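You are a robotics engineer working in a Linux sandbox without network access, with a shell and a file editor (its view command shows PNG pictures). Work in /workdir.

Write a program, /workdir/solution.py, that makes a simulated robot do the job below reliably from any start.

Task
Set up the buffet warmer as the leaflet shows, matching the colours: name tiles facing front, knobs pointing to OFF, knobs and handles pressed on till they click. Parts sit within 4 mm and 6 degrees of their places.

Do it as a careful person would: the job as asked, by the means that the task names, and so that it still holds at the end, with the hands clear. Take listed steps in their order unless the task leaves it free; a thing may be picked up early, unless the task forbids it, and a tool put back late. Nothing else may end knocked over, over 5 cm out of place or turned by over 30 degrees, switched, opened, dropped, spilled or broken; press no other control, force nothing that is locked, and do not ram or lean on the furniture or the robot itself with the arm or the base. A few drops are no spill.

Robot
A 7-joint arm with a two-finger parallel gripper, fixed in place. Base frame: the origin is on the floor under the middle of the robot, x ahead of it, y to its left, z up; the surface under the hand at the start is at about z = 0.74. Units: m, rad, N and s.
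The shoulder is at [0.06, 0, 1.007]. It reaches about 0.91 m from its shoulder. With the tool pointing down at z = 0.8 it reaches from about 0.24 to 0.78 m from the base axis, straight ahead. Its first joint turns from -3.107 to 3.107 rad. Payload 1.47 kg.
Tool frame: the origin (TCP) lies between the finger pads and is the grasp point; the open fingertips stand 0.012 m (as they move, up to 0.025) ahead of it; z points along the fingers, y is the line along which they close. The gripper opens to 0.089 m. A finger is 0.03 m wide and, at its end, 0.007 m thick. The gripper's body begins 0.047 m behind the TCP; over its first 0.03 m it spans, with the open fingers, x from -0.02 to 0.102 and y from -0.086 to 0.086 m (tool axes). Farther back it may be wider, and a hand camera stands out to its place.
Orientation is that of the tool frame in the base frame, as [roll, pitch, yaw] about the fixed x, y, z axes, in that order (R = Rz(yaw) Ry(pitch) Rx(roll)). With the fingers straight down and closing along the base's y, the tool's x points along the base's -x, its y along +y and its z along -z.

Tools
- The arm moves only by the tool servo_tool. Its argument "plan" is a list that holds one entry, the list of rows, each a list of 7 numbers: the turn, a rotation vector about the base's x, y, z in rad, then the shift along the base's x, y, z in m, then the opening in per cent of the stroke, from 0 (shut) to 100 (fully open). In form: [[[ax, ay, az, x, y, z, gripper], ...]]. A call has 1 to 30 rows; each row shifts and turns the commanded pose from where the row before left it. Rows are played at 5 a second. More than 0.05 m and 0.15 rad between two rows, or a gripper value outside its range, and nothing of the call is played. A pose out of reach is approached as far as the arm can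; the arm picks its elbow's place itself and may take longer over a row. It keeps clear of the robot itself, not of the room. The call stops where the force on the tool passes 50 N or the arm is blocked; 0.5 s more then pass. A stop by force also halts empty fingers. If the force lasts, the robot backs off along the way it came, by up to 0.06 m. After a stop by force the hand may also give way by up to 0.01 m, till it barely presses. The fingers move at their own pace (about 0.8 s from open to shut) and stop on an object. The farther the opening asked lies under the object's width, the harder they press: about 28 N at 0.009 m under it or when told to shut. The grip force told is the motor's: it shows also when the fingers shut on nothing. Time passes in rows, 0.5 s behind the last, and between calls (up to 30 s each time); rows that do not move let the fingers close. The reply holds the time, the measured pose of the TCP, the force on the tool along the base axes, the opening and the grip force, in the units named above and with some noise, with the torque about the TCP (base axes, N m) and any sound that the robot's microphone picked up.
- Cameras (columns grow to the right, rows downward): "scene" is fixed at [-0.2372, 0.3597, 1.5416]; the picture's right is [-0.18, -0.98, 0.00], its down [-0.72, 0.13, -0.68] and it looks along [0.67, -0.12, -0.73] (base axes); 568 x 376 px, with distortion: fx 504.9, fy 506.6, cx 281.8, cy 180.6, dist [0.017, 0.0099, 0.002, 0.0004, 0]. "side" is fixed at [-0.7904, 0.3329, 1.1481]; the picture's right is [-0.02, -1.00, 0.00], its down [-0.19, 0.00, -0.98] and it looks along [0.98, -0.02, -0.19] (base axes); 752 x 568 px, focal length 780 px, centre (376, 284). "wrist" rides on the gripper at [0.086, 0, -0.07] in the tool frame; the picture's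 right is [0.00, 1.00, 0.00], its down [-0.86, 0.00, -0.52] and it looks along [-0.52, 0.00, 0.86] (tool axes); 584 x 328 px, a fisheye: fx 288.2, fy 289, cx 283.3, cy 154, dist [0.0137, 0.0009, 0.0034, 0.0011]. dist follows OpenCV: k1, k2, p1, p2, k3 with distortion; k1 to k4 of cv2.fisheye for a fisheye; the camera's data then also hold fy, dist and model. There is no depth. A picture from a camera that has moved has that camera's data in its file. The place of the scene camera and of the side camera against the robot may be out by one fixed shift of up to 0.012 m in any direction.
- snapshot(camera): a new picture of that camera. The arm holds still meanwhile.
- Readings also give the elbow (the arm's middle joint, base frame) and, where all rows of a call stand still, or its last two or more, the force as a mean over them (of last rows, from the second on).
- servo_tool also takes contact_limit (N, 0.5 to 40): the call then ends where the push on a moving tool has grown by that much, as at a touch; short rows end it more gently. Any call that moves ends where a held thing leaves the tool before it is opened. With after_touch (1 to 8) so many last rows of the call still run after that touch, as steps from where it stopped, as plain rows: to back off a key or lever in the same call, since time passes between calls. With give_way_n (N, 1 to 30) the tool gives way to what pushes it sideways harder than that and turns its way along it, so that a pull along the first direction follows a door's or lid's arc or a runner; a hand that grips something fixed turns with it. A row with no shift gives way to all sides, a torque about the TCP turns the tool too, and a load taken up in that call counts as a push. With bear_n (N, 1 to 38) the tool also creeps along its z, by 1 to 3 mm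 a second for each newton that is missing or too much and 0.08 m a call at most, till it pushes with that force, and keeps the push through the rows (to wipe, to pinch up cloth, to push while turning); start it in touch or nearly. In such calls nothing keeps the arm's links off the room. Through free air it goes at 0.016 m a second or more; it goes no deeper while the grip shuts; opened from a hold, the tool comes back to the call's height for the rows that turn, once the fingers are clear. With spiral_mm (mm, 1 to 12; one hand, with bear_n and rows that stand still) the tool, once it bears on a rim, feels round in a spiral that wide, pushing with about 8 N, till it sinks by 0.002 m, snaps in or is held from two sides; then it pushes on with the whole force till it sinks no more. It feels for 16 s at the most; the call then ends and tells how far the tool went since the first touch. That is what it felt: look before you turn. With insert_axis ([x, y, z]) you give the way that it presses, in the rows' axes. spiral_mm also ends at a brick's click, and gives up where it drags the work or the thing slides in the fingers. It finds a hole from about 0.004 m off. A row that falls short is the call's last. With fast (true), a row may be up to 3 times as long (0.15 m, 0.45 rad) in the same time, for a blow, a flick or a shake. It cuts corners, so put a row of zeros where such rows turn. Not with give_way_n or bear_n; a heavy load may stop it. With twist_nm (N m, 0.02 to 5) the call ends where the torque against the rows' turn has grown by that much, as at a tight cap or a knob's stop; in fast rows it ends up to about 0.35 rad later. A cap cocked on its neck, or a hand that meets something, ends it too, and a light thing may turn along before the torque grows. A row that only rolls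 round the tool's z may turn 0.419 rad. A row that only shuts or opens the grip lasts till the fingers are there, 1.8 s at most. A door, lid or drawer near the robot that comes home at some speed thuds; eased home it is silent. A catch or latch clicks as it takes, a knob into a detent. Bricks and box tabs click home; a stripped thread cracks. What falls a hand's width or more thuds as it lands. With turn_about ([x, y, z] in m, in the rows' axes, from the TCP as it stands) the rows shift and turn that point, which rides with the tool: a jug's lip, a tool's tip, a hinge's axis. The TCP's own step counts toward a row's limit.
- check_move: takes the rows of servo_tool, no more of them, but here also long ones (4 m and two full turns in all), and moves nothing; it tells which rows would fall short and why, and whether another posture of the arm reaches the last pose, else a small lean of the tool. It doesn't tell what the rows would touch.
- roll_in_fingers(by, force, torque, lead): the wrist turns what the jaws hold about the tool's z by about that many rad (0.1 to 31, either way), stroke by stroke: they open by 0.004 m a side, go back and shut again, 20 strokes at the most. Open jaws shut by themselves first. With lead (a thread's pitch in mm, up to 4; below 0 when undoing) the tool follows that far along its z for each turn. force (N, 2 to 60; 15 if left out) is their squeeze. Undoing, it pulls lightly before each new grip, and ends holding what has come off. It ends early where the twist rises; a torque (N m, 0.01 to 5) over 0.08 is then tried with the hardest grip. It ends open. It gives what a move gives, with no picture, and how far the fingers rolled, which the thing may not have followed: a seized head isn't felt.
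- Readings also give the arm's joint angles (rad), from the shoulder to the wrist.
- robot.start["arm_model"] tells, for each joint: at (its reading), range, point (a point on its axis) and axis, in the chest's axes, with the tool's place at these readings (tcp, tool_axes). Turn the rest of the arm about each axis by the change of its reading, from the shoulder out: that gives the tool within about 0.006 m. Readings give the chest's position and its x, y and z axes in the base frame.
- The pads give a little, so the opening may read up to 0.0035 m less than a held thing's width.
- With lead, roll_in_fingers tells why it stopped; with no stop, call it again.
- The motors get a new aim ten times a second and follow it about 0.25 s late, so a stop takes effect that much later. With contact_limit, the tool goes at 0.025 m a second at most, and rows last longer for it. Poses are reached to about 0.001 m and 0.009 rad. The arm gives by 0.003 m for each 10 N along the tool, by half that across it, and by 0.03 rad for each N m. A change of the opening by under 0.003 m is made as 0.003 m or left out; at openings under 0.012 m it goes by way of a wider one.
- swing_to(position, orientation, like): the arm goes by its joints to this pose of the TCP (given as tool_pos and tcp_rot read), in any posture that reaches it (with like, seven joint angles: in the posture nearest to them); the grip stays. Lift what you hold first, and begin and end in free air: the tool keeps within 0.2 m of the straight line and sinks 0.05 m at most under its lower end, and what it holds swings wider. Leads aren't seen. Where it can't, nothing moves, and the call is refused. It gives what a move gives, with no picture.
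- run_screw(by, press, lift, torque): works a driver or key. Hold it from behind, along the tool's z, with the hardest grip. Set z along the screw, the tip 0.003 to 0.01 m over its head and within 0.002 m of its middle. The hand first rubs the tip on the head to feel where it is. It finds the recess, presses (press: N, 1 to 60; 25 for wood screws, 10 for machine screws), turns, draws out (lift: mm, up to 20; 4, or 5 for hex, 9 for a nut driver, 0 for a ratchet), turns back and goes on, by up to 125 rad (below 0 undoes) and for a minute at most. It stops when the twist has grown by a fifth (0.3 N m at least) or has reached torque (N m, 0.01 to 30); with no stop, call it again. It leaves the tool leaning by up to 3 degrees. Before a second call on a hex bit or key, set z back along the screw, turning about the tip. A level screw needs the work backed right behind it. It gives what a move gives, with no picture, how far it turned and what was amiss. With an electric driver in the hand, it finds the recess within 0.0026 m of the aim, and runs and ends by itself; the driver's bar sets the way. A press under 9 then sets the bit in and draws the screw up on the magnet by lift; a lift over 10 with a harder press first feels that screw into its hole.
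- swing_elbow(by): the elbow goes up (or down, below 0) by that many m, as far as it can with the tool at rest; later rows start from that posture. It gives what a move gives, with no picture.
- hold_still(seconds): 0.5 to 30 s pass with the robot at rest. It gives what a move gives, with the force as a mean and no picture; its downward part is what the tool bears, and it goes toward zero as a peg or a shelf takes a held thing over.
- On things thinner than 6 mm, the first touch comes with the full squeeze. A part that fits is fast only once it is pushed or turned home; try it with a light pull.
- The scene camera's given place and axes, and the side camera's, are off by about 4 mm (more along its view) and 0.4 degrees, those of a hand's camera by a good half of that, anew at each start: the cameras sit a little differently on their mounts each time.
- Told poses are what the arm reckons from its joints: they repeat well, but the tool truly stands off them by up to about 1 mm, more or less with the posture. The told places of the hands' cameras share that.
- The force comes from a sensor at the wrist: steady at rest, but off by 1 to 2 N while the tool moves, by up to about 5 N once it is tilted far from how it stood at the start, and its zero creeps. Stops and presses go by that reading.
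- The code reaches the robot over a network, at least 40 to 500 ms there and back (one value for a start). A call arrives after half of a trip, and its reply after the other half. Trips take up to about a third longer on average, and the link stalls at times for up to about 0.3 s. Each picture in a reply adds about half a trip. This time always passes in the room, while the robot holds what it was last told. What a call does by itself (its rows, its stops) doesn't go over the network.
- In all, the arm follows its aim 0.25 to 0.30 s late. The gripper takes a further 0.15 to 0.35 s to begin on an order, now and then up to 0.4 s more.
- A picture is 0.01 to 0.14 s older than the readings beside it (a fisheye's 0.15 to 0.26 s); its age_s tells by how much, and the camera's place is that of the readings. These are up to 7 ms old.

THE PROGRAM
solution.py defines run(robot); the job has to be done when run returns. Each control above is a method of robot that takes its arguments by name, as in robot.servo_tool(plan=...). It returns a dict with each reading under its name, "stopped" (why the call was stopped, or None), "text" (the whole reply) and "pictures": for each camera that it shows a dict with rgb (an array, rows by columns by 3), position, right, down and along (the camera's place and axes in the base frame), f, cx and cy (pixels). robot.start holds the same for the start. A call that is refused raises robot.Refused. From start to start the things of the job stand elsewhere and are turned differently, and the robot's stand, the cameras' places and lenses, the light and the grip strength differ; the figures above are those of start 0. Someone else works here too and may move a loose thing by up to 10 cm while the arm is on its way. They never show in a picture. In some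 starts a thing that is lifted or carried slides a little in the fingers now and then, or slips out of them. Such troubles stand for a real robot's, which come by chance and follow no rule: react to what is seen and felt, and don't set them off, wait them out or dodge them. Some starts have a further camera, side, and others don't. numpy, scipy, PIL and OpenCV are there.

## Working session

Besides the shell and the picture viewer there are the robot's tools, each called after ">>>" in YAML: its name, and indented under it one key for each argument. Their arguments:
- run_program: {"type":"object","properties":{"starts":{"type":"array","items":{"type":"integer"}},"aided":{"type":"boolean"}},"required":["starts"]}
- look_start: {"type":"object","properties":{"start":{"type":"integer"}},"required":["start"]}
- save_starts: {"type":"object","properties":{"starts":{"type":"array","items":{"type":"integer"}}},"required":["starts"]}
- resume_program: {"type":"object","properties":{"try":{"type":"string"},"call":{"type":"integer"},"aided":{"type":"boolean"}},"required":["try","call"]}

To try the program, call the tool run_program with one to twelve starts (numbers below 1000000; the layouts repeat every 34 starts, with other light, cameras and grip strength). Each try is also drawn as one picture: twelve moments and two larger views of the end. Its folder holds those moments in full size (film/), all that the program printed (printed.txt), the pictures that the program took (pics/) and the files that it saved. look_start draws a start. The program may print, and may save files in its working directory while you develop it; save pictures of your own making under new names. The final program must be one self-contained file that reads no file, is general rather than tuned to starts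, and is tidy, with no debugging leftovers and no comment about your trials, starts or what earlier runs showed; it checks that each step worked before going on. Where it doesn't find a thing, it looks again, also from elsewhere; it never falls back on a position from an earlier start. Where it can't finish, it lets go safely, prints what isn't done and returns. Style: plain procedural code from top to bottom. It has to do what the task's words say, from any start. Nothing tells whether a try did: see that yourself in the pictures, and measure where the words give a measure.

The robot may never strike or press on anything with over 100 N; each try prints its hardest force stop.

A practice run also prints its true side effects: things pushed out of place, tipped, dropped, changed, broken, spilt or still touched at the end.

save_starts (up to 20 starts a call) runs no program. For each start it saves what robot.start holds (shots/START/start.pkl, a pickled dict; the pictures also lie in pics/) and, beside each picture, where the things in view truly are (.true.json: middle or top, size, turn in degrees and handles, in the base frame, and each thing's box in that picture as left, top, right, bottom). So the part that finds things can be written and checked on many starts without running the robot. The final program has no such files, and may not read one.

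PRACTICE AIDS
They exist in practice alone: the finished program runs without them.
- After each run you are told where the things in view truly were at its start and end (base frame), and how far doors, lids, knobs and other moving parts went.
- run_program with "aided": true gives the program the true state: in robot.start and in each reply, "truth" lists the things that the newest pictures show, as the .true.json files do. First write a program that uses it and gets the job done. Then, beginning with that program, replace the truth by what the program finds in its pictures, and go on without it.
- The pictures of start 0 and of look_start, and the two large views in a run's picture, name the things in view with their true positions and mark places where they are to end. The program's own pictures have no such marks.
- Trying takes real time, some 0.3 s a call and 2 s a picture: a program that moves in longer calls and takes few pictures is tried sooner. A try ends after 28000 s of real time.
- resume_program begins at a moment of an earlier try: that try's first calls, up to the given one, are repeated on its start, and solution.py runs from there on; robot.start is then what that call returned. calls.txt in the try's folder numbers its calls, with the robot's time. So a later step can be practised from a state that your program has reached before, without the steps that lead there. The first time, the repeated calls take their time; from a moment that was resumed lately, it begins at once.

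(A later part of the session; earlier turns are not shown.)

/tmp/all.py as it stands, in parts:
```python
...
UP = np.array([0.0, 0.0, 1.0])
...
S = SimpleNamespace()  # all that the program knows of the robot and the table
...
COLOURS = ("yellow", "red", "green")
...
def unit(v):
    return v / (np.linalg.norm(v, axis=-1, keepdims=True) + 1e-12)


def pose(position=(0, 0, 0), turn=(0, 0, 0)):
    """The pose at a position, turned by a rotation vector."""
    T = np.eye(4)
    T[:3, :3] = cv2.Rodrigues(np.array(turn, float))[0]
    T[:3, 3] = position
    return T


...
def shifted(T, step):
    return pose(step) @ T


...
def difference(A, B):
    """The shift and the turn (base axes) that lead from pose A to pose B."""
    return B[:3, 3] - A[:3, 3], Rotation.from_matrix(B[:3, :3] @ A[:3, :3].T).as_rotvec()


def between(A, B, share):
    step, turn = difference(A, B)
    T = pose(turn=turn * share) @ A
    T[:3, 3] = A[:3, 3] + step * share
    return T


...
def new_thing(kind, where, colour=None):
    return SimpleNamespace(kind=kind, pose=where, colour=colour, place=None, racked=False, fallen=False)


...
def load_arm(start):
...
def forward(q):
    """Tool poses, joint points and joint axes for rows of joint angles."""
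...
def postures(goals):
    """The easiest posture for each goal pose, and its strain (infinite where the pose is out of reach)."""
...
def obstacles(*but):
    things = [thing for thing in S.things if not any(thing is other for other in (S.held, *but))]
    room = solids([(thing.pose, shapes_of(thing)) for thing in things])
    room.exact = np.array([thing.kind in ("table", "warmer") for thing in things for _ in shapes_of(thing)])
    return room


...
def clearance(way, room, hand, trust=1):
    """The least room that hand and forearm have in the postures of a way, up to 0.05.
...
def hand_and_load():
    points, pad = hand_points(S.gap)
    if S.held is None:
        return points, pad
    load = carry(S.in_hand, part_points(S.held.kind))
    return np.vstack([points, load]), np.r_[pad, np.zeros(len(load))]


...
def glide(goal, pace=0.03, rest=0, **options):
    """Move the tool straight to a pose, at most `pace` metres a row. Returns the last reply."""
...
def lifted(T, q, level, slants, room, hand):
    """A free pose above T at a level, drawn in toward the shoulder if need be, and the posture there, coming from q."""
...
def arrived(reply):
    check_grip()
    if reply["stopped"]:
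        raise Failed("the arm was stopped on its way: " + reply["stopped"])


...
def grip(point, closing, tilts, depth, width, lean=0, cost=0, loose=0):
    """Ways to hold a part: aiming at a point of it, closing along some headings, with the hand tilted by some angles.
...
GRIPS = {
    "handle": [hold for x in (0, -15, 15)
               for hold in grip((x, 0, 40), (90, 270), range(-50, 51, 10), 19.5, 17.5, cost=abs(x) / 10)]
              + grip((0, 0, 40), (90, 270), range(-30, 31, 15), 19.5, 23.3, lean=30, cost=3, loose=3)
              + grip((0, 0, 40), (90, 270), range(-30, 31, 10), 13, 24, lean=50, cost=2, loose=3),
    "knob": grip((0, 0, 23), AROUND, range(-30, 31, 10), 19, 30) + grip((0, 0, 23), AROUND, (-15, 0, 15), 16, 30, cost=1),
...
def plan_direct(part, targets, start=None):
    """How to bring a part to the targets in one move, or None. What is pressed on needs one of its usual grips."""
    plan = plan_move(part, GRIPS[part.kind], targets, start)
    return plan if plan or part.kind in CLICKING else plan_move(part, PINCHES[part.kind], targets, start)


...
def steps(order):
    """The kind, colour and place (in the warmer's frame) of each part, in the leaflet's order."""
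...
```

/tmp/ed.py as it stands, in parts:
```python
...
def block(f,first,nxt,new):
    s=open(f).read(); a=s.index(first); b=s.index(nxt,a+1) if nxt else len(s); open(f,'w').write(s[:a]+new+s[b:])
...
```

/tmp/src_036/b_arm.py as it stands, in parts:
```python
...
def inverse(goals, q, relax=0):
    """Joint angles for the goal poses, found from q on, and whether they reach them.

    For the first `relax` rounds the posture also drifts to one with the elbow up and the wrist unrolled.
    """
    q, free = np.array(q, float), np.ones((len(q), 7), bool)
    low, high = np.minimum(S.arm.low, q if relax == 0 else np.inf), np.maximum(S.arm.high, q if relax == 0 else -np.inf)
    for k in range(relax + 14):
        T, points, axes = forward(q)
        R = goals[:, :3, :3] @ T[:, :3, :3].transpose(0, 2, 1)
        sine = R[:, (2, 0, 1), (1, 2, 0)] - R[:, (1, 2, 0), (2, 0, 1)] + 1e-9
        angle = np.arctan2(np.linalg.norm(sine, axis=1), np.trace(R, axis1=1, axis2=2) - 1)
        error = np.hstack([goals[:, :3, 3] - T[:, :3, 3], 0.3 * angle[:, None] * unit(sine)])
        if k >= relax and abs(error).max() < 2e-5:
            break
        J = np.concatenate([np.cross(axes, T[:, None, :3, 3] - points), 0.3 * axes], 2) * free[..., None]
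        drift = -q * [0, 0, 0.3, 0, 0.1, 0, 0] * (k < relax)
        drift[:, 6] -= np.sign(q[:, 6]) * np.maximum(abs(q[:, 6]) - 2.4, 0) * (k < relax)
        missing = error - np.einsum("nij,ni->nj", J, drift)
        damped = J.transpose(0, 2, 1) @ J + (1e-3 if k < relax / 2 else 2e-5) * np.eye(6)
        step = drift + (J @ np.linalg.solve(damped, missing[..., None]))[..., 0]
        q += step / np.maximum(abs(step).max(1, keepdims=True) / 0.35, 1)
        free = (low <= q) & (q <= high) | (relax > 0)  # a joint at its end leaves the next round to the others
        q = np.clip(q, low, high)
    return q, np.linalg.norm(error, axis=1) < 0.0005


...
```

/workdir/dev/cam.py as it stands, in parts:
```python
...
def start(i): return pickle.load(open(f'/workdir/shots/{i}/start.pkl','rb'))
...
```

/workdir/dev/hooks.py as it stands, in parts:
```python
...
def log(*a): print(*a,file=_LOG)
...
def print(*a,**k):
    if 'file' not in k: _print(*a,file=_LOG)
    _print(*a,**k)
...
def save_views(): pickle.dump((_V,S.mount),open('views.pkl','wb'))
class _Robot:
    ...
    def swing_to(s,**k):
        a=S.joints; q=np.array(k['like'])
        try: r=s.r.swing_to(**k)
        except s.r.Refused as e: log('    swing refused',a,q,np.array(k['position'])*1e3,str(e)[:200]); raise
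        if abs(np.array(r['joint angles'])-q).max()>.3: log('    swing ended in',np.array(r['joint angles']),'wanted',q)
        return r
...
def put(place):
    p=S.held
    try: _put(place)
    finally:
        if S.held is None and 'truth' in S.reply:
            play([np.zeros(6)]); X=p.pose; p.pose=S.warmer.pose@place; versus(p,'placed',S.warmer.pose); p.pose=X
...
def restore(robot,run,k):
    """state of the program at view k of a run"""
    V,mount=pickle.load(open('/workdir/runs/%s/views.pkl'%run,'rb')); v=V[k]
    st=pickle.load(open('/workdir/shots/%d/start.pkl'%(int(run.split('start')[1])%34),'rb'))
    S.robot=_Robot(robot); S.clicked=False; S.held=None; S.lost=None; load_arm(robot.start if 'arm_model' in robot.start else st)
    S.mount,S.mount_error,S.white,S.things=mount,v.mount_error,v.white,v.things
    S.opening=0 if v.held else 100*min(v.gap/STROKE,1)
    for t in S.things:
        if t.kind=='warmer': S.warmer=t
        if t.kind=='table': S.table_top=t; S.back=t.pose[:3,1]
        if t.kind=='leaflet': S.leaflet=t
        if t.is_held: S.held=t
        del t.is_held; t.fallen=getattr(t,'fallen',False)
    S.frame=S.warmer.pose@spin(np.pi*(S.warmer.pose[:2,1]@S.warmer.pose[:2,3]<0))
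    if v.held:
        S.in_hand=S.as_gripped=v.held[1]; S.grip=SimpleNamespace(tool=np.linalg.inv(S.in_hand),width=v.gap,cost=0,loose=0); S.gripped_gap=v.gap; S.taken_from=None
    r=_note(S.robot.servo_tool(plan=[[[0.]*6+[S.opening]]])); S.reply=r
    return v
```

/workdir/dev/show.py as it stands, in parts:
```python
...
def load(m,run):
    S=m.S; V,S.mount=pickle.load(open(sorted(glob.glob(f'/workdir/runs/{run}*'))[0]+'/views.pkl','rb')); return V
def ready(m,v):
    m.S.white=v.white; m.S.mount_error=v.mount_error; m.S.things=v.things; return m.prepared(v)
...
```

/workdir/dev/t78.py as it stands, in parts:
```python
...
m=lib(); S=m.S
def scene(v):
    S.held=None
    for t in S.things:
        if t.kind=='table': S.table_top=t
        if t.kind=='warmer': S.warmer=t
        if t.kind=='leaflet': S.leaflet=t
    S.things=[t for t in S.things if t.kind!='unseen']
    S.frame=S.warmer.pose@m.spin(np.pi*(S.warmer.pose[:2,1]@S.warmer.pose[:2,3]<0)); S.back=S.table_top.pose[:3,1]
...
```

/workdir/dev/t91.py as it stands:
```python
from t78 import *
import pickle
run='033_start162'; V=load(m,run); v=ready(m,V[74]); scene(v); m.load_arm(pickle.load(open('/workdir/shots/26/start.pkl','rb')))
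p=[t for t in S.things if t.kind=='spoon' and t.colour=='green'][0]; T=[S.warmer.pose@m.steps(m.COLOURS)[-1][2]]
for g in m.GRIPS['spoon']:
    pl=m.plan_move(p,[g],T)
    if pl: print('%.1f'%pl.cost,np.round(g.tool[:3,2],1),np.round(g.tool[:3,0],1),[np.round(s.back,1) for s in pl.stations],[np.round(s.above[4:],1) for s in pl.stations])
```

```bash
cd /workdir; grep -n -i "refus" -B6 -A6 runs/033_start162/log.txt | cut -c1-420 | head -60; echo ------; grep -n -i "refus" -B4 -A22 runs/035_start162/log.txt | cut -c1-330 | head -50; grep -l "swing refused" runs/*/log.txt; grep -h "swing refused" runs/0[23]*/log.txt | cut -c1-330 | tail -30
```

```text
215-    v74 fit spoon 0.79 d [ 0.5 -0.   0. ] t [0.  0.  1.5] [  31.3 -272.    12.1] r[ 0.   0.  -7.2]
216-      shows 0.83
217-t1031 TAKE spoon green cost 4.7 w34 grip z [-0.   0.8 -0.6] x [-0.   0.6  0.8] at [  31.3 -272.    12.1] r[ 0.   0.  -7.2] [ 0.3 -0.2 -0.   3.  -0.7 -0.6  0.3]
218-    v75 fit spoon 0.85 d [ 0.2 -0.2  0. ] t [0.  0.  0.4] [  31.5 -272.2   12.1] r[ 0.   0.  -6.9]
219-      shows 0.95
220-    t1049 play {} asked [0. 0. 0.] went [ 0.5 -0.3  0.2] F [ 0.2  0.3 -0.4] gap 33.5 |  
221:    swing refused [ 0.3 -0.2 -0.1  2.3 -2.1 -0.4  1.8] [ 0.4  0.1  0.   2.  -1.2 -0.1  1. ] [ 611.4  335.  1114.4] it found no way there; nothing moved
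222:    swing refused [ 0.1 -0.2  0.1  2.2 -2.3 -0.5  2.1] [ 0.3  0.   0.1  1.9 -1.4 -0.2  1.2] [ 597.   353.9 1197. ] it found no way there; nothing moved
223:    swing refused [ 0.  -0.2  0.2  2.  -2.5 -0.7  2.3] [ 0.2  0.   0.2  1.8 -1.5 -0.3  1.4] [ 583.8  362.1 1273. ] it found no way there; nothing moved
224:    swing refused [-0.1 -0.2  0.4  1.7 -2.6 -0.8  2.5] [ 0.1  0.   0.3  1.5 -1.6 -0.3  1.5] [ 562.4  370.7 1373.6] it found no way there; nothing moved
225:    swing refused [ 0.   0.1  0.4  1.6 -1.6 -0.5  1.4] [ 0.3  0.3  0.3  1.5 -0.6 -0.1  0.4] [ 699.3  387.3 1258.4] it found no way there; nothing moved
226:    swing refused [ 0.   0.1  0.4  1.6 -1.6 -0.5  1.4] [ 0.2  0.3  0.3  1.6 -0.6 -0.1  0.4] [ 682.5  373.  1275.7] it found no way there; nothing moved
227:    swing refused [ 0.   0.1  0.4  1.6 -1.6 -0.5  1.4] [ 0.2  0.2  0.3  1.6 -0.6 -0.   0.4] [ 667.8  359.7 1295.7] it found no way there; nothing moved
228:    swing refused [ 0.   0.1  0.4  1.6 -1.6 -0.5  1.4] [ 0.2  0.1  0.3  1.7 -0.6  0.   0.4] [ 651.1  338.2 1327.4] it found no way there; nothing moved
229-the green spoon: there is no clear way for the arm
230:    swing refused [ 0.   0.1  0.4  1.6 -1.6 -0.5  1.4] [ 0.5  0.1  0.2  1.8 -0.8  0.   0.8] [ 579.9  447.  1235.8] it found no way there; nothing moved
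231:    swing refused [ 0.   0.1  0.4  1.6 -1.6 -0.5  1.4] [ 0.5  0.1  0.2  1.8 -0.8  0.   0.8] [ 579.9  447.  1235.8] it found no way there; nothing moved
232:    swing refused [ 0.   0.1  0.4  1.6 -1.6 -0.5  1.4] [ 0.5  0.1  0.2  1.8 -0.8  0.   0.8] [ 579.9  447.  1235.8] it found no way there; nothing moved
233:    swing refused [ 0.   0.1  0.4  1.6 -1.6 -0.5  1.4] [ 0.5  0.1  0.2  1.8 -0.8  0.   0.8] [ 579.9  447.  1235.8] it found no way there; nothing moved
234:    swing refused [ 0.   0.1  0.4  1.6 -1.6 -0.5  1.4] [ 0.5  0.1  0.2  1.8 -0.8  0.   0.8] [ 579.9  447.  1235.8] it found no way there; nothing moved
235:    swing refused [ 0.   0.1  0.4  1.6 -1.6 -0.5  1.4] [ 0.5  0.1  0.2  1.7 -0.8  0.1  0.8] [ 584.5  440.  1257.6] it found no way there; nothing moved
236:    swing refused [ 0.   0.1  0.4  1.6 -1.6 -0.5  1.4] [ 0.5  0.1  0.2  1.7 -0.8  0.2  0.8] [ 592.   430.1 1287.9] it found no way there; nothing moved
237:    swing refused [ 0.   0.1  0.4  1.6 -1.6 -0.5  1.4] [ 0.5  0.1  0.2  1.6 -0.8  0.3  0.8] [ 605.6  415.1 1331.3] it found no way there; nothing moved
238:    swing refused [ 0.   0.1  0.4  1.6 -1.6 -0.5  1.4] [ 0.5  0.1  0.2  1.8 -0.8  0.   0.8] [ 579.9  447.  1235.8] it found no way there; nothing moved
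239:    swing refused [ 0.   0.1  0.4  1.6 -1.6 -0.5  1.4] [ 0.5  0.1  0.2  1.8 -0.8  0.   0.8] [ 579.9  447.  1235.8] it found no way there; nothing moved
240:    swing refused [ 0.   0.1  0.4  1.6 -1.6 -0.5  1.4] [ 0.5  0.1  0.2  1.8 -0.8  0.   0.8] [ 579.9  447.  1235.8] it found no way there; nothing moved
241:    swing refused [ 0.   0.1  0.4  1.6 -1.6 -0.5  1.4] [ 0.5  0.1  0.2  1.8 -0.8  0.   0.8] [ 579.9  447.  1235.8] it found no way there; nothing moved
242:    swing refused [ 0.   0.1  0.4  1.6 -1.6 -0.5  1.4] [ 0.5  0.1  0.2  1.8 -0.8  0.   0.8] [ 579.9  447.  1235.8] it found no way there; nothing moved
243:    swing refused [ 0.   0.1  0.4  1.6 -1.6 -0.5  1.4] [ 0.5  0.1  0.2  1.8 -0.8  0.1  0.8] [ 571.9  435.8 1256. ] it found no way there; nothing moved
244:    swing refused [ 0.   0.1  0.4  1.6 -1.6 -0.5  1.4] [ 0.5 -0.   0.2  1.8 -0.8  0.1  0.8] [ 562.7  419.5 1285.8] it found no way there; nothing moved
245:    swing refused [ 0.   0.1  0.4  1.6 -1.6 -0.5  1.4] [ 0.5 -0.1  0.2  1.8 -0.8  0.2  0.8] [ 552.6  395.6 1330.7] it found no way there; nothing moved
246:    swing refused [ 0.   0.1  0.4  1.6 -1.6 -0.5  1.4] [ 0.5  0.3  0.2  1.4 -0.8  0.3  0.8] [ 664.   424.7 1265.3] it found no way there; nothing moved
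247:    swing refused [ 0.   0.1  0.4  1.6 -1.6 -0.5  1.4] [ 0.5  0.3  0.2  1.4 -0.8  0.3  0.8] [ 664.   424.7 1265.3] it found no way there; nothing moved
248:    swing refused [ 0.   0.1  0.4  1.6 -1.6 -0.5  1.4] [ 0.5  0.3  0.2  1.4 -0.8  0.3  0.8] [ 664.   424.7 1265.3] it found no way there; nothing moved
249:    swing refused [ 0.   0.1  0.4  1.6 -1.6 -0.5  1.4] [ 0.5  0.3  0.2  1.4 -0.8  0.3  0.8] [ 664.   424.7 1265.3] it found no way there; nothing moved
250:    swing refused [ 0.   0.1  0.4  1.6 -1.6 -0.5  1.4] [ 0.5  0.3  0.2  1.4 -0.8  0.3  0.8] [ 664.   424.7 1265.3] it found no way there; nothing moved
251:    swing refused [ 0.   0.1  0.4  1.6 -1.6 -0.5  1.4] [ 0.5  0.3  0.2  1.4 -0.8  0.4  0.8] [ 668.   419.8 1276.7] it found no way there; nothing moved
252:    swing refused [ 0.   0.1  0.4  1.6 -1.6 -0.5  1.4] [ 0.5  0.3  0.2  1.3 -0.8  0.5  0.8] [ 683.7  403.7 1310.9] it found no way there; nothing moved
253:    swing refused [ 0.   0.1  0.4  1.6 -1.6 -0.5  1.4] [ 0.5  0.3  0.2  1.2 -0.8  0.5  0.8] [ 675.7  381.8 1350.5] it found no way there; nothing moved
254:    swing refused [ 0.   0.1  0.4  1.6 -1.6 -0.5  1.4] [ 0.5  0.3  0.2  1.4 -0.8  0.3  0.8] [ 664.   424.7 1265.3] it found no way there; nothing moved
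255:    swing refused [ 0.   0.1  0.4  1.6 -1.6 -0.5  1.4] [ 0.5  0.3  0.2  1.4 -0.8  0.3  0.8] [ 664.   424.7 1265.3] it found no way there; nothing moved
256:    swing refused [ 0.   0.1  0.4  1.6 -1.6 -0.5  1.4] [ 0.5  0.3  0.2  1.4 -0.8  0.3  0.8] [ 664.   424.7 1265.3] it found no way there; nothing moved
257:    swing refused [ 0.   0.1  0.4  1.6 -1.6 -0.5  1.4] [ 0.5  0.3  0.2  1.4 -0.8  0.3  0.8] [ 664.   424.7 1265.3] it found no way there; nothing moved
258:    swing refused [ 0.   0.1  0.4  1.6 -1.6 -0.5  1.4] [ 0.5  0.3  0.2  1.4 -0.8  0.3  0.8] [ 664.   424.7 1265.3] it found no way there; nothing moved
259:    swing refused [ 0.   0.1  0.4  1.6 -1.6 -0.5  1.4] [ 0.5  0.3  0.2  1.4 -0.8  0.3  0.8] [ 658.5  420.1 1273.7] it found no way there; nothing moved
260:    swing refused [ 0.   0.1  0.4  1.6 -1.6 -0.5  1.4] [ 0.5  0.2  0.2  1.4 -0.8  0.4  0.8] [ 646.   406.4 1298.7] it found no way there; nothing moved
261:    swing refused [ 0.   0.1  0.4  1.6 -1.6 -0.5  1.4] [ 0.5  0.1  0.2  1.4 -0.8  0.5  0.8] [ 633.4  384.6 1337.8] it found no way there; nothing moved
262:    swing refused [ 0.   0.1  0.4  1.6 -1.6 -0.5  1.4] [ 0.5  0.   0.2  1.9 -0.9 -0.2  0.9] [ 530.6  455.4 1206.9] it found no way there; nothing moved
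263:    swing refused [ 0.   0.1  0.4  1.6 -1.6 -0.5  1.4] [ 0.5  0.   0.2  1.9 -0.9 -0.2  0.9] [ 530.6  455.4 1206.9] it found no way there; nothing moved
264:    swing refused [ 0.   0.1  0.4  1.6 -1.6 -0.5  1.4] [ 0.5  0.   0.2  1.9 -0.9 -0.2  0.9] [ 530.6  455.4 1206.9] it found no way there; nothing moved
265:    swing refused [ 0.   0.1  0.4  1.6 -1.6 -0.5  1.4] [ 0.5  0.   0.2  1.9 -0.9 -0.2  0.9] [ 530.6  455.4 1206.9] it found no way there; nothing moved
266:    swing refused [ 0.   0.1  0.4  1.6 -1.6 -0.5  1.4] [ 0.5  0.   0.2  1.9 -0.9 -0.1  0.9] [ 531.4  454.1 1212.8] it found no way there; nothing moved
267:    swing refused [ 0.   0.1  0.4  1.6 -1.6 -0.5  1.4] [ 0.5 -0.   0.2  1.9 -0.9 -0.1  0.8] [ 536.8  445.9 1246. ] it found no way there; nothing moved
268:    swing refused [ 0.   0.1  0.4  1.6 -1.6 -0.5  1.4] [ 0.5 -0.   0.2  1.8 -0.8 -0.   0.8] [ 543.3  437.2 1277.6] it found no way there; nothing moved
269:    swing refused [ 0.   0.1  0.4  1.6 -1.6 -0.5  1.4] [ 0.5 -0.   0.2  1.8 -0.8  0.1  0.8] [ 554.3  424.6 1321. ] it found no way there; nothing moved
270:    swing refused [ 0.   0.1  0.4  1.6 -1.6 -0.5  1.4] [ 0.5  0.   0.2  1.9 -0.9 -0.2  0.9] [ 530.6  455.4 1206.9] it found no way there; nothing moved
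271:    swing refused [ 0.   0.1  0.4  1.6 -1.6 -0.5  1.4] [ 0.5  0.   0.2  1.9 -0.9 -0.2  0.9] [ 530.6  455.4 1206.9] it found no way there; nothing moved
272:    swing refused [ 0.   0.1  0.4  1.6 -1.6 -0.5  1.4] [ 0.5  0.   0.2  1.9 -0.9 -0.2  0.9] [ 530.6  455.4 1206.9] it found no way there; nothing moved
273:    swing refused [ 0.   0.1  0.4  1.6 -1.6 -0.5  1.4] [ 0.5  0.   0.2  1.9 -0.9 -0.2  0.9] [ 530.6  455.4 1206.9] it found no way there; nothing moved
274:    swing refused [ 0.   0.1  0.4  1.6 -1.6 -0.5  1.4] [ 0.5  0.   0.2  1.9 -0.9 -0.1  0.9] [ 528.7  452.8 1212.5] it found no way there; nothing moved
------
5-t86 TAKE spoon green cost 6.4 w34 grip z [-0.   0.8 -0.6] x [-0.   0.6  0.8] at [  31. -272.   12.] r[ 0.   0.  -7.1] [ 0.3 -0.2 -0.   3.  -0.7 -0.6  0.3]
6-    v12 fit spoon 0.85 d [0.1 0.  0. ] t [0.  0.  0.4] [  31.2 -271.9   12. ] r[ 0.   0.  -6.7]
7-      shows 0.94
8-    t106 play {} asked [0. 0. 0.] went [0.  0.  0.1] F [-0.2  0.  -0.6] gap 33.5 |  
9:    swing refused [ 0.5 -0.2 -0.2  2.6 -1.5 -0.3  1.2] [ 0.4  0.3 -0.   1.9 -0.6 -0.   0.2] [ 668.   333.4 1043.5] it found no way there; nothing moved
10-    t115 play {'contact_limit': 12} asked [39.6 10.8 15.7] went [39.2 10.9 16. ] F [ 0.3  0.3 -1. ] gap 33.5 |  
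11-    t118 play {'contact_limit': 12} asked [37.9 10.2 14.4] went [37.8 11.  13.7] F [ 0.1  0.2 -0.2] gap 33.5 |  
12-    t120 play {'contact_limit': 12} asked [34.2  9.6 13.2] went [34.1  9.  13.5] F [-0.4  0.1 -0.7] gap 33.5 |  
13-    t123 play {'contact_limit': 12} asked [31.1 11.3  9.4] went [30.9 11.7  8.9] F [ 0.   0.1 -0.9] gap 33.5 |  
14-    t126 play {'contact_limit': 12} asked [27.9 10.7  7.2] went [27.8 10.3  7.9] F [-0.1  0.  -1.2] gap 33.5 |  
15-    t128 play {'contact_limit': 12} asked [24.5 11.8  2.6] went [24.7 11.6  2.6] F [ 0.1  0.2 -1. ] gap 33.5 |  
16-    t129 play {'contact_limit': 12} asked [21.1 12.2  0.1] went [21.1 12.  -0.3] F [-0.1  0.1 -0.9] gap 33.5 |  
17-    t131 play {'contact_limit': 12} asked [18.2 13.  -2.8] went [18.6 13.  -2.8] F [-0.2  0.1 -0.8] gap 33.5 |  
18-    t133 play {'contact_limit': 12} asked [14.8 13.6 -6.1] went [14.2 13.6 -6. ] F [-0.1  0.  -0.4] gap 33.5 |  
19-    t135 play {'contact_limit': 12} asked [12.8 14.7 -8.8] went [13.  15.7 -8.4] F [ 0.  -0.2 -0.7] gap 33.5 |  
20-    t137 play {'contact_limit': 12} asked [  9.2  14.7 -10.9] went [  9.3  14.6 -10.9] F [-0.4  0.  -1. ] gap 33.5 |  
21-    t138 play {'contact_limit': 12} asked [  6.8  17.  -11.6] went [  6.7  17.1 -11.4] F [ 0.1 -0.2 -0.6] gap 33.5 |  
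22-    t141 play {'contact_limit': 12} asked [  4.6  17.7 -12.2] went [  4.1  17.1 -13.8] F [ 0.   0.4 -0.7] gap 33.5 |  
23-    t143 play {'contact_limit': 12} asked [ 3.1 19.3 -9.8] went [ 3.4 19.5 -9. ] F [-0.1  0.5 -0.8] gap 33.5 |  
24-    v13 fit spoon 0.44 d [-0.7 -0.  -0.9] t [-0.  -0.6  0. ] in hand
25-      slid [-0.7 -0.  -0.9]
26-      TRUE in hand-est [1.2 0.3 1. ] yaw -0.6 tilt 0
27-    v13 fit warmer 0.94 d [ 0.2  0.2 -0. ] t [ 0.  0. -0.] [0. 0. 0.] r[ 0.  0. -0.]
28-      above -0.1 at [125.6  74. ] 0.1 F [-0.3  0.   0.7] off [ 0.2 -0.3] gap 33.5
29-    t168 play {'bear_n': 5, 'insert_axis': [0, 0, -1]} asked [0. 0. 0.] went [ 0.6  1.  -0.2] F [-1.1 -0.3  5.3] gap 33.5 |  
30-    t170 NEWPOS green buffet spoon [757. 458. 844.] tilt 1 yaw -42.0 tool [752.7 453.8 889.1] was []
31-    v14 SITS spoon green True 0.92 [ 0.1  0.5 -0.4] [-0.1  0.3  0.2]
runs/011_start7/log.txt
runs/013_start3/log.txt
runs/015_start12/log.txt
runs/015_start15/log.txt
runs/015_start27/log.txt
runs/015_start30/log.txt
runs/016_start30/log.txt
runs/016_start6/log.txt
runs/028_start78/log.txt
runs/032_start26/log.txt
runs/032_start58/log.txt
runs/033_start162/log.txt
runs/035_start162/log.txt
    swing refused [ 0.   0.1  0.4  1.6 -1.6 -0.5  1.4] [ 0.6  0.4  0.1  1.2 -1.   0.5  1.6] [ 672.6  454.8 1263.2] it found no way there; nothing moved
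    swing refused [ 0.   0.1  0.4  1.6 -1.6 -0.5  1.4] [ 0.6  0.4  0.1  1.2 -1.   0.5  1.6] [ 672.6  454.8 1263.2] it found no way there; nothing moved
    swing refused [ 0.   0.1  0.4  1.6 -1.6 -0.5  1.4] [ 0.6  0.4  0.1  1.1 -1.   0.6  1.6] [ 688.9  441.  1284.1] it found no way there; nothing moved
    swing refused [ 0.   0.1  0.4  1.6 -1.6 -0.5  1.4] [ 0.6  0.3  0.1  1.3 -1.   0.5  1.6] [ 644.5  440.1 1298.4] it found no way there; nothing moved
    swing refused [ 0.   0.1  0.4  1.6 -1.6 -0.5  1.4] [ 0.6  0.2  0.1  1.3 -1.   0.6  1.6] [ 628.9  422.  1338.6] it found no way there; nothing moved
    swing refused [ 0.   0.1  0.4  1.6 -1.6 -0.5  1.4] [ 0.6  0.4  0.1  1.2 -1.   0.5  1.6] [ 672.6  454.8 1263.2] it found no way there; nothing moved
    swing refused [ 0.   0.1  0.4  1.6 -1.6 -0.5  1.4] [ 0.6  0.4  0.1  1.2 -1.   0.5  1.6] [ 672.6  454.8 1263.2] it found no way there; nothing moved
    swing refused [ 0.   0.1  0.4  1.6 -1.6 -0.5  1.4] [ 0.6  0.4  0.1  1.2 -1.   0.5  1.6] [ 672.6  454.8 1263.2] it found no way there; nothing moved
    swing refused [ 0.   0.1  0.4  1.6 -1.6 -0.5  1.4] [ 0.6  0.4  0.1  1.2 -1.   0.5  1.6] [ 672.6  454.8 1263.2] it found no way there; nothing moved
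    swing refused [ 0.   0.1  0.4  1.6 -1.6 -0.5  1.4] [ 0.6  0.4  0.1  1.2 -1.   0.5  1.6] [ 672.6  454.8 1263.2] it found no way there; nothing moved
    swing refused [ 0.   0.1  0.4  1.6 -1.6 -0.5  1.4] [ 0.6  0.4  0.1  1.3 -1.   0.5  1.6] [ 661.1  450.6 1274. ] it found no way there; nothing moved
    swing refused [ 0.   0.1  0.4  1.6 -1.6 -0.5  1.4] [ 0.6  0.3  0.1  1.3 -1.   0.5  1.6] [ 644.5  440.1 1298.4] it found no way there; nothing moved
    swing refused [ 0.   0.1  0.4  1.6 -1.6 -0.5  1.4] [ 0.6  0.2  0.1  1.3 -1.   0.6  1.6] [ 628.9  422.  1338.6] it found no way there; nothing moved
    swing refused [ 0.   0.1  0.4  1.6 -1.6 -0.5  1.4] [ 0.5  0.4  0.2  1.2 -0.8  0.5  0.8] [ 696.5  396.  1325. ] it found no way there; nothing moved
    swing refused [ 0.   0.1  0.4  1.6 -1.6 -0.5  1.4] [ 0.5  0.4  0.2  1.2 -0.8  0.5  0.8] [ 696.5  396.  1325. ] it found no way there; nothing moved
    swing refused [ 0.   0.1  0.4  1.6 -1.6 -0.5  1.4] [ 0.5  0.4  0.2  1.2 -0.8  0.5  0.8] [ 696.5  396.  1325. ] it found no way there; nothing moved
    swing refused [ 0.   0.1  0.4  1.6 -1.6 -0.5  1.4] [ 0.5  0.4  0.2  1.2 -0.8  0.5  0.8] [ 696.5  396.  1325. ] it found no way there; nothing moved
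    swing refused [ 0.   0.1  0.4  1.6 -1.6 -0.5  1.4] [ 0.5  0.4  0.2  1.2 -0.8  0.5  0.8] [ 696.5  396.  1325. ] it found no way there; nothing moved
    swing refused [ 0.   0.1  0.4  1.6 -1.6 -0.5  1.4] [ 0.5  0.4  0.2  1.2 -0.8  0.5  0.8] [ 696.5  396.  1325. ] it found no way there; nothing moved
    swing refused [ 0.   0.1  0.4  1.6 -1.6 -0.5  1.4] [ 0.5  0.4  0.2  1.2 -0.8  0.5  0.8] [ 696.5  396.  1325. ] it found no way there; nothing moved
    swing refused [ 0.   0.1  0.4  1.6 -1.6 -0.5  1.4] [ 0.5  0.3  0.2  1.2 -0.8  0.6  0.8] [ 683.6  379.9 1354.1] it found no way there; nothing moved
    swing refused [ 0.   0.1  0.4  1.6 -1.6 -0.5  1.4] [ 0.5  0.4  0.2  1.2 -0.8  0.5  0.8] [ 696.5  396.  1325. ] it found no way there; nothing moved
    swing refused [ 0.   0.1  0.4  1.6 -1.6 -0.5  1.4] [ 0.5  0.4  0.2  1.2 -0.8  0.5  0.8] [ 696.5  396.  1325. ] it found no way there; nothing moved
    swing refused [ 0.   0.1  0.4  1.6 -1.6 -0.5  1.4] [ 0.5  0.4  0.2  1.2 -0.8  0.5  0.8] [ 696.5  396.  1325. ] it found no way there; nothing moved
    swing refused [ 0.   0.1  0.4  1.6 -1.6 -0.5  1.4] [ 0.5  0.4  0.2  1.2 -0.8  0.5  0.8] [ 696.5  396.  1325. ] it found no way there; nothing moved
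    swing refused [ 0.   0.1  0.4  1.6 -1.6 -0.5  1.4] [ 0.5  0.4  0.2  1.2 -0.8  0.5  0.8] [ 696.5  396.  1325. ] it found no way there; nothing moved
    swing refused [ 0.   0.1  0.4  1.6 -1.6 -0.5  1.4] [ 0.5  0.4  0.2  1.2 -0.8  0.5  0.8] [ 696.5  396.  1325. ] it found no way there; nothing moved
    swing refused [ 0.   0.1  0.4  1.6 -1.6 -0.5  1.4] [ 0.5  0.4  0.2  1.2 -0.8  0.5  0.8] [ 696.5  396.  1325. ] it found no way there; nothing moved
    swing refused [ 0.   0.1  0.4  1.6 -1.6 -0.5  1.4] [ 0.5  0.3  0.2  1.2 -0.8  0.6  0.8] [ 683.6  379.9 1354.1] it found no way there; nothing moved
    swing refused [ 0.5 -0.2 -0.2  2.6 -1.5 -0.3  1.2] [ 0.4  0.3 -0.   1.9 -0.6 -0.   0.2] [ 668.   333.4 1043.5] it found no way there; nothing moved
```

```bash
cd /workdir/dev; cat > t92.py <<'E'
from t78 import *
import pickle
np.set_printoptions(precision=2,suppress=True,linewidth=200)
run='033_start162'; V=load(m,run); v=ready(m,V[75]); scene(v); st=pickle.load(open('/workdir/shots/26/start.pkl','rb')); m.load_arm(st)
print(np.array(st['arm_model']['range']).T)
p=[t for t in S.things if t.kind=='spoon' and t.colour=='green'][0]; T=[S.warmer.pose@m.steps(m.COLOURS)[-1][2]]
pl=m.plan_direct(p,T); a,b=pl.stations
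S.held=p; S.in_hand=np.linalg.inv(pl.grip.tool); S.gap=.0335
room,hand=m.obstacles(),m.hand_and_load()
T0=m.shifted(a.tool,.055*m.UP); q0=a.above; print('q0',q0,T0[:3,3],m.clearance(q0,room,hand))
G=m.shifted(b.tool,.065*m.UP); print('goal',b.above,G[:3,3])
def dev(qa,qb):
    way=np.linspace(qa,qb,15); Ts=m.forward(way)[0]
    tilt=[np.degrees(np.arccos(np.clip((t@S.in_hand)[2,2],-1,1))) for t in Ts]
    return 'tilt %.0f clear %.3f'%(max(tilt),m.clearance(way,room,hand))
for level in (.2,.24,.28,.33,.38):
    for sl in (0,-.3,-.7):
        hi,up=m.lifted(T0,q0,.74+level,(sl,),room,hand); h2,dn=m.lifted(G,b.above,.74+level,(0,.3,.7),room,hand)
        if hi is None: print(level,sl,'none'); continue
        e=m.postures([hi])[0][0]
        print(level,sl,'up',up,'easy',e,dev(q0,e),'| down',dn, dn is not None and (dev(up,dn),dev(e,dn),dev(q0,dn)))
print(dev([0.5,-0.2,-0.2,2.6,-1.5,-0.3,1.2],[0.4,0.3,0,1.9,-0.6,0,0.2]))
print(dev([0,0.1,0.4,1.6,-1.6,-0.5,1.4],[0.5,0,0.2,1.9,-0.9,-0.2,0.9]))
E
python t92.py; grep -n "swing ended\|t1[01][0-9][0-9]" ../runs/033_start162/log.txt | tail -8 | cut -c1-250; for r in 011_start7 013_start3 015_start12 015_start15 015_start27 015_start30 016_start30 016_start6 028_start78 032_start58; do echo $r; grep "swing refused" ../runs/$r/log.txt | head -2 | cut -c1-260; done
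```

```text
[[-3.05 -2.02 -3.05 -0.05 -3.05 -1.66 -3.05]
 [ 3.05  2.06  3.05  3.16  3.05  3.11  3.05]]
q0 [ 0.24 -0.01  0.04  2.41 -1.9  -0.29  1.57] [0.45 0.26 0.92] 0.04677828358088689
goal [ 0.49  0.94  0.1   0.96  0.22  0.58 -0.46] [0.75 0.45 0.96]
0.2 0 none
0.2 -0.3 none
0.2 -0.7 none
0.24 0 none
0.24 -0.3 none
0.24 -0.7 none
0.28 0 none
0.28 -0.3 none
0.28 -0.7 none
0.33 0 none
0.33 -0.3 none
0.33 -0.7 none
0.38 0 none
0.38 -0.3 none
0.38 -0.7 none
tilt 22 clear 0.050
tilt 45 clear 0.050
213:    t1016 play {'bear_n': 5, 'insert_axis': [0, 0, -1]} asked [0. 0. 0.] went [ 0.2  0.4 -0.2] F [-1.3  0.6  5.5] gap 33.5 |  
217:t1031 TAKE spoon green cost 4.7 w34 grip z [-0.   0.8 -0.6] x [-0.   0.6  0.8] at [  31.3 -272.    12.1] r[ 0.   0.  -7.2] [ 0.3 -0.2 -0.   3.  -0.7 -0.6  0.3]
220:    t1049 play {} asked [0. 0. 0.] went [ 0.5 -0.3  0.2] F [ 0.2  0.3 -0.4] gap 33.5 |  
630:    swing ended in [ 0.6  0.   0.4  2.5  0.5 -0.3 -0.4] wanted [ 1.   0.  -0.   2.5  0.5 -0.3 -0.4]
011_start7
    swing refused [ 1.6 -0.3 -0.5  2.6  2.2 -0.6 -1.7] [-0.2  0.5  0.2  1.7  0.5  0.9 -1.6] it found no way there; nothing moved
    swing refused [ 1.7 -0.4 -0.6  2.5  2.3 -0.7 -1.9] [-0.2  0.5  0.2  1.6  0.5  1.  -1.6] it found no way there; nothing moved
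013_start3
    swing refused [-0.1 -0.4 -0.   2.4  0.5  0.9  1.9] [ 0.4  0.4  0.5  1.6 -0.4  0.7 -2.8]
015_start12
    swing refused [ 0.2 -0.8  0.   2.7  0.3  1.1 -1. ] [-1.5 -0.8 -0.7  2.5  0.1  2.3 -2.6]
    swing refused [-0.8 -0.8 -0.4  2.6  0.2  1.8 -1.9] [-1.  -0.8 -0.4  2.6  0.2  1.9 -2.1]
015_start15
    swing refused [ 0.4  0.3  0.   1.8  0.   0.9 -0.1] [-0.6 -0.  -1.3  3.  -2.8 -1.3 -0.4]
    swing refused [-0.5  0.  -1.   2.8 -2.4 -0.9 -0.4] [-0.5 -0.  -1.2  2.9 -2.6 -1.1 -0.4]
015_start27
    swing refused [ 1.5 -0.6  0.3  2.7 -0.3  0.8  1.1] [ 2.  -0.2  0.1  2.4 -0.7  1.1  1.7]
    swing refused [ 1.8 -0.3  0.2  2.5 -0.6  1.   1.6] [ 2.  -0.2  0.1  2.4 -0.7  1.1  1.7]
015_start30
    swing refused [ 0.9  0.2 -0.2  1.8 -0.8  1.4  2. ] [-0.1  0.8  0.4  1.2  0.5  0.6 -1. ]
016_start30
    swing refused [ 0.1  0.3  0.2  1.7  0.3  0.7 -0.7] [ 0.6  0.7 -0.2  1.1  0.4  0.9  2.6] [ 716.6  394.5 1020. ] it found no way there; nothing moved
    swing refused [ 0.1  0.3  0.2  1.6  0.3  0.8 -0.7] [ 0.6  0.7 -0.2  1.   0.3  1.   2.7] [ 703.7  386.7 1070. ] it found no way there; nothing moved
016_start6
    swing refused [ 0.4  0.8  0.1  1.1 -0.6  1.1 -1.7] [ 0.8  0.9 -0.4  1.3 -1.2  0.8  2. ] [761.4 289.5 900. ] it found no way there; nothing moved
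    swing refused [ 0.4  0.8  0.1  1.  -0.5  1.2 -1.8] [ 0.8  0.8 -0.4  1.3 -1.2  0.8  1.9] [761.4 289.5 940. ] it found no way there; nothing moved
028_start78
    swing refused [ 1.4 -0.5  0.2  2.5 -0.2  1.   0.8] [ 2.  -0.4  0.1  2.6 -0.6  1.1  1.6] [ -7.6 334.6 952.4] it found no way there; nothing moved
    swing refused [ 1.4 -0.5  0.2  2.5 -0.2  1.   0.8] [ 2.  -0.4  0.1  2.6 -0.6  1.1  1.6] [ -7.6 334.6 952.4] it found no way there; nothing moved
032_start58
    swing refused [ 1.6 -0.6  0.1  2.7 -0.4  0.8  1.2] [ 2.  -0.1  0.1  2.3 -0.7  1.   1.6] [-21.8 427.1 951.5] it found no way there; nothing moved
    swing refused [ 1.6 -0.6  0.1  2.7 -0.4  0.8  1.2] [ 2.  -0.1  0.1  2.3 -0.7  1.   1.6] [-21.8 427.1 951.5] it found no way there; nothing moved
```

```bash
cd /workdir/dev; cat ed.py; cat show.py | head -20; cp -r ../src /tmp/src_try; python - <<'E'
import re
f='/workdir/src/b_arm.py'; s=open(f).read()
a="        drift = -q * [0, 0, 0.3, 0, 0.1, 0, 0] * (k < relax)\n"
b="        drift = -q * np.where(q[:, 5:6] < 0, [0, 0, 0.01, 0, 0.3, 0, 0], [0, 0, 0.3, 0, 0.1, 0, 0]) * (k < relax)\n"
assert a in s; open(f,'w').write(s.replace(a,b))
E
python t92.py; python t91.py
```

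```text
import re
def sub(f,a,b):
    s=open(f).read(); assert s.count(a)==1,(f,a,s.count(a)); open(f,'w').write(s.replace(a,b))
def block(f,first,nxt,new):
    s=open(f).read(); a=s.index(first); b=s.index(nxt,a+1) if nxt else len(s); open(f,'w').write(s[:a]+new+s[b:])
A,B,C,D,E,F,G,H=['/workdir/src/'+x+'.py' for x in 'a_head b_arm c_cam d_fit e_search f_survey g_plan h_work'.split()]
# show.py run views... [-s scale] [-c cols] [-z] : pictures with fitted outlines (z: crop about the fitted thing)
from data import *
import argparse
ap=argparse.ArgumentParser(); ap.add_argument('run'); ap.add_argument('v',type=int,nargs='*'); ap.add_argument('-s',type=float,default=.9); ap.add_argument('-c',type=int,default=3); ap.add_argument('-z',type=int,default=0); ap.add_argument('-n',action='store_true')
def load(m,run):
    S=m.S; V,S.mount=pickle.load(open(sorted(glob.glob(f'/workdir/runs/{run}*'))[0]+'/views.pkl','rb')); return V
def ready(m,v):
    m.S.white=v.white; m.S.mount_error=v.mount_error; m.S.things=v.things; return m.prepared(v)
if __name__=='__main__':
    a=ap.parse_args(); m=lib(); V=load(m,a.run); ims=[]
    for k in a.v:
        v=ready(m,V[k]); T=[]
        for kind,col,P0,P in v.fits:
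            c=[t for t in v.things if t.kind==kind and t.colour==col]
            t=min(c,key=lambda t:np.linalg.norm(t.pose[:3,3]-P0[:3,3])) if c else m.new_thing(kind,P,col)
            if v.held and v.held[0]==kind: 
                h=[x for x in v.things if getattr(x,'is_held',0)]; t=h[0] if h else t
            t.pose=P
            if not any(t is x for x in T): T.append(t)
        im=overlay(m,v,[] if a.n else T,a.s)
[[-3.05 -2.02 -3.05 -0.05 -3.05 -1.66 -3.05]
 [ 3.05  2.06  3.05  3.16  3.05  3.11  3.05]]
q0 [ 0.48 -0.04 -0.11  2.79 -0.56 -0.52  0.26] [0.45 0.26 0.92] 0.04677741897509933
goal [ 0.44  0.87  0.2   1.19  0.41  0.28 -0.68] [0.75 0.45 0.95]
0.2 0 up [ 0.49 -0.14 -0.17  2.75 -0.77 -0.41  0.45] easy [ 1.33 -0.26 -0.81  2.82 -0.05 -0.35 -0.21] tilt 4 clear 0.046 | down None False
0.2 -0.3 up [ 0.49 -0.11 -0.16  2.73 -0.77 -0.41  0.45] easy [ 1.39 -0.24 -0.87  2.79 -0.07 -0.35 -0.19] tilt 4 clear 0.046 | down None False
0.2 -0.7 up [ 0.49 -0.08 -0.15  2.7  -0.77 -0.41  0.46] easy [ 1.45 -0.21 -0.95  2.76 -0.14 -0.35 -0.13] tilt 3 clear 0.046 | down None False
0.24 0 up [ 0.82 -0.25 -0.54  2.6  -1.4  -0.24  1.01] easy [ 1.05 -0.36 -0.51  2.79  0.01 -0.18 -0.24] tilt 4 clear 0.046 | down None False
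0.24 -0.3 up [ 0.72 -0.16 -0.45  2.52 -1.42 -0.28  1.07] easy [ 1.17 -0.3  -0.62  2.72  0.01 -0.19 -0.24] tilt 4 clear 0.046 | down None False
0.24 -0.7 up [ 0.62 -0.07 -0.33  2.42 -1.46 -0.31  1.15] easy [ 1.38 -0.24 -0.82  2.64  0.02 -0.19 -0.25] tilt 5 clear 0.046 | down None False
0.28 0 none
0.28 -0.3 none
0.28 -0.7 none
0.33 0 none
0.33 -0.3 none
0.33 -0.7 none
0.38 0 none
0.38 -0.3 none
0.38 -0.7 none
tilt 18 clear 0.050
tilt 35 clear 0.050
4.8 [-0.   0.8 -0.6] [-0.   0.6  0.8] [array([ 0.4, -0.2, -0.1,  3. , -0.5, -0.6,  0.2]), array([ 0.3,  0.7,  0.4,  1.5,  0.5,  0.1, -0.8])] [array([-0.5, -0.5,  0.2]), array([ 0.4,  0.3, -0.7])]
7.7 [-0.   0.9 -0.5] [-0.   0.5  0.9] [array([ 0.3,  0.1,  0.1,  3. , -0.3, -1. , -0. ]), array([-0. ,  0.9,  0.7,  1.7, -0. , -0.2, -0.6])] [array([-0.3, -0.9,  0. ]), array([ 0. , -0. , -0.6])]
10.0 [ 0.   0.8 -0.6] [-0.  -0.6 -0.8] [array([-1.6,  0.4,  2.2,  3. ,  0.4, -0.5,  2.5]), array([0.3, 0.7, 0.4, 1.5, 0.4, 0.1, 2.3])] [array([ 0.3, -0.5,  2.6]), array([0.4, 0.3, 2.5])]
4.2 [ 0.   0.6 -0.8] [-0.  -0.8 -0.6] [array([ 0.9, -0.3, -0.5,  2.9, -0.5, -0.1, -3. ]), array([ 0.6,  0.7, -0. ,  1.3,  0.5,  0.5,  2.5])] [array([-0.9, -0.1, -2.6]), array([0.4, 0.6, 2.6])]
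```

```bash
cd /workdir/dev; cp /tmp/src_036/b_arm.py ../src/b_arm.py; diff -r /tmp/src_036 ../src && echo restored; cat > t93.py <<'E'
from t78 import *
import pickle
np.set_printoptions(precision=2,suppress=True,linewidth=200)
run='033_start162'; V=load(m,run); v=ready(m,V[74]); scene(v); st=pickle.load(open('/workdir/shots/26/start.pkl','rb')); m.load_arm(st)
p=[t for t in S.things if t.kind=='spoon' and t.colour=='green'][0]; T=[S.warmer.pose@m.steps(m.COLOURS)[-1][2]]
pl=m.plan_direct(p,T); a,b=pl.stations
S.held=p; S.in_hand=np.linalg.inv(pl.grip.tool); S.gap=.0335
room,hand=m.obstacles(),m.hand_and_load()
T0=m.shifted(a.tool,.055*m.UP); q0=a.above; print('q0',q0,T0[:3,3],m.clearance(q0,room,hand))
G=m.shifted(b.tool,.065*m.UP); print('goal',b.above,G[:3,3])
def dev(qa,qb):
    way=np.linspace(qa,qb,15); Ts=m.forward(way)[0]
    tilt=[np.degrees(np.arccos(np.clip((t@S.in_hand)[2,2],-1,1))) for t in Ts]
    return 'tilt %.0f clear %.3f'%(max(tilt),m.clearance(way,room,hand))
def even(a,b,n):
    line=np.linspace(a,b,n); goals=m.forward(line)[0]; ends=goals[[0,-1]]
    for T,s in zip(goals,np.linspace(0,1,n)): T[:3,:3]=m.between(*ends,s)[:3,:3]
    return m.inverse(goals,line)
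for level in (.2,.24,.28,.33):
    hi,up=m.lifted(T0,q0,.74+level,(0,.3,.7),room,hand); h2,dn=m.lifted(G,b.above,.74+level,(0,.3,.7),room,hand)
    print(level,up,dn)
    if up is None or dn is None: continue
    print(dev(up,dn)); w,ok=even(up,dn,9)
    for i in range(1,9): print('   ',w[i],ok[i],dev(w[i-1],w[i]))
E
python t93.py
```

```text
restored
q0 [ 0.39 -0.05  0.01  2.8  -0.46 -0.51  0.22] [0.45 0.26 0.92] 0.047107139418320655
goal [ 0.44  0.87  0.2   1.19  0.41  0.28 -0.68] [0.75 0.45 0.95]
0.2 [ 0.41 -0.15 -0.05  2.77 -0.68 -0.41  0.41] None
0.24 [ 0.74 -0.26 -0.44  2.65 -1.22 -0.23  0.87] None
0.28 [ 1.27 -0.54 -0.85  2.62 -1.18  0.12  0.75] [ 0.45  0.71  0.17  1.27  0.4   0.35 -0.64]
tilt 19 clear 0.040
    [ 1.4  -0.49 -0.95  2.46 -0.7   0.17  0.27] True tilt 0 clear 0.050
    [ 1.49 -0.35 -0.98  2.28 -0.2   0.21 -0.15] True tilt 0 clear 0.050
    [ 1.23 -0.08 -0.72  2.07  0.5   0.31 -0.67] True tilt 1 clear 0.050
    [ 0.65  0.09 -0.14  1.88  0.6   0.37 -0.72] True tilt 1 clear 0.050
    [ 0.41  0.25  0.15  1.74  0.48  0.34 -0.64] True tilt 1 clear 0.050
    [ 0.38  0.41  0.22  1.59  0.37  0.32 -0.57] True tilt 0 clear 0.050
    [ 0.41  0.56  0.2   1.44  0.36  0.32 -0.58] True tilt 0 clear 0.050
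    [ 0.45  0.71  0.17  1.27  0.4   0.35 -0.64] True tilt 0 clear 0.040
0.33 [ 1.36 -0.71 -0.81  2.56 -1.04  0.35  0.62] [ 0.46  0.62  0.14  1.29  0.38  0.43 -0.59]
tilt 16 clear 0.050
    [ 1.39 -0.62 -0.83  2.39 -0.71  0.37  0.29] True tilt 0 clear 0.050
    [ 1.37 -0.46 -0.81  2.23 -0.33  0.39 -0.01] True tilt 0 clear 0.050
    [ 1.28 -0.24 -0.72  2.06  0.08  0.42 -0.31] True tilt 0 clear 0.050
    [ 0.95 -0.03 -0.42  1.89  0.39  0.46 -0.52] True tilt 1 clear 0.050
    [ 0.66  0.13 -0.11  1.74  0.44  0.46 -0.55] True tilt 1 clear 0.050
    [ 0.51  0.29  0.07  1.6   0.4   0.43 -0.53] True tilt 0 clear 0.050
    [ 0.47  0.45  0.13  1.45  0.37  0.41 -0.54] True tilt 0 clear 0.050
    [ 0.46  0.62  0.14  1.29  0.38  0.43 -0.59] True tilt 0 clear 0.050
```

```bash
cd /workdir/dev; python - <<'E'
from ed import *
block(B,'def trace(q):','def clear_swing','''def step_to(q):
    """Go to a posture close by, by the joints. Returns whether the robot would."""
    T = forward(q[None])[0][0]
    try:
        reply = S.robot.swing_to(position=T[:3, 3].tolist(), like=q.tolist(),
                                 orientation=Rotation.from_matrix(T[:3, :3]).as_euler("xyz").tolist())
    except S.robot.Refused:
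        return False
    arrived(note(reply))
    return True


def trace(q):
    """Carry the held part to a posture in small steps that do not tip it. Returns whether the arm got there."""
    line = np.linspace(S.joints, q, int(abs(q - S.joints).max() / 0.2) + 2)
    goals = forward(line)[0]
    for T, up in zip(goals, unit(np.linspace(goals[0, 2, :3], goals[-1, 2, :3], len(line)))):
        T[:3, :3] = pose(turn=np.cross(T[:3, :3] @ up, UP))[:3, :3] @ T[:3, :3]
    way = inverse(goals, line)[0]
    if clearance(way, obstacles(), hand_and_load()) < 0.02:
        return False
    for stage, T in zip(way[1:], forward(way[1:])[0]):
        if not step_to(stage):
            arrived(glide(T, contact_limit=12))
        if np.linalg.norm(difference(S.tool, T)[0]) > 0.012:
            return False
    return True


def swing(q):
    """Go to a posture by the joints, in stages so short that the robot keeps to that way. Returns whether it got there."""
    stages = np.linspace(S.joints, q, int(abs((q - S.joints) / [1.1, 1.1, 1.1, 1.1, 1.1, 1.1, 2.2]).max()) + 2)[1:]
    return all(step_to(stage) for stage in stages) or (S.held is not None and trace(q))


''')
E
cat > z.py <<'E'

def run(robot):
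    np.set_printoptions(precision=2)
    try:
        restore(robot,'033_start162',75); jobs=steps(COLOURS)
        p=[t for t in S.things if t.kind=='spoon' and t.colour=='green'][0]
        X=np.linalg.inv(S.tool)@shifted(p.pose,.05*UP)
        g=min(GRIPS['spoon'],key=lambda g:abs(np.linalg.inv(g.tool)-X).sum()); log('grip',g.tool[:3,2],g.tool[:3,0],abs(np.linalg.inv(g.tool)-X).sum(),'q',S.joints)
        S.grip=g; S.held=p; S.taken_from=p.pose; S.gripped_gap=S.gap; S.in_hand=S.as_gripped=np.linalg.inv(g.tool); S.opening=0
        S.things.append(new_thing('spoon rack',p.pose)); p.racked=False
        global note
        n0=note
        def note(r):
            n0(r); log('      t%.0f q'%r['time_s'],S.joints,S.tool[:3,3],'tilt %.0f'%np.degrees(np.arccos(min((S.tool@S.in_hand)[2,2],1))),(r['stopped'] or '')[:80]); return r
        put(jobs[-1][2])
    finally: save_views()
E
cd ..; sed -i 's/^    r=_note(S.robot.servo_tool(plan=\[\[\[0.\]\*6+\[S.opening\]\]\])); S.reply=r/    S.opening=0 if robot.start["finger_gap"]<.036 and robot.start["grip_force"]>5 else S.opening\n&/' dev/hooks.py; tail -4 dev/hooks.py; ./mk dev/z.py
```

```text
        S.in_hand=S.as_gripped=v.held[1]; S.grip=SimpleNamespace(tool=np.linalg.inv(S.in_hand),width=v.gap,cost=0,loose=0); S.gripped_gap=v.gap; S.taken_from=None
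    S.opening=0 if robot.start["finger_gap"]<.036 and robot.start["grip_force"]>5 else S.opening
    r=_note(S.robot.servo_tool(plan=[[[0.]*6+[S.opening]]])); S.reply=r
    return v
```

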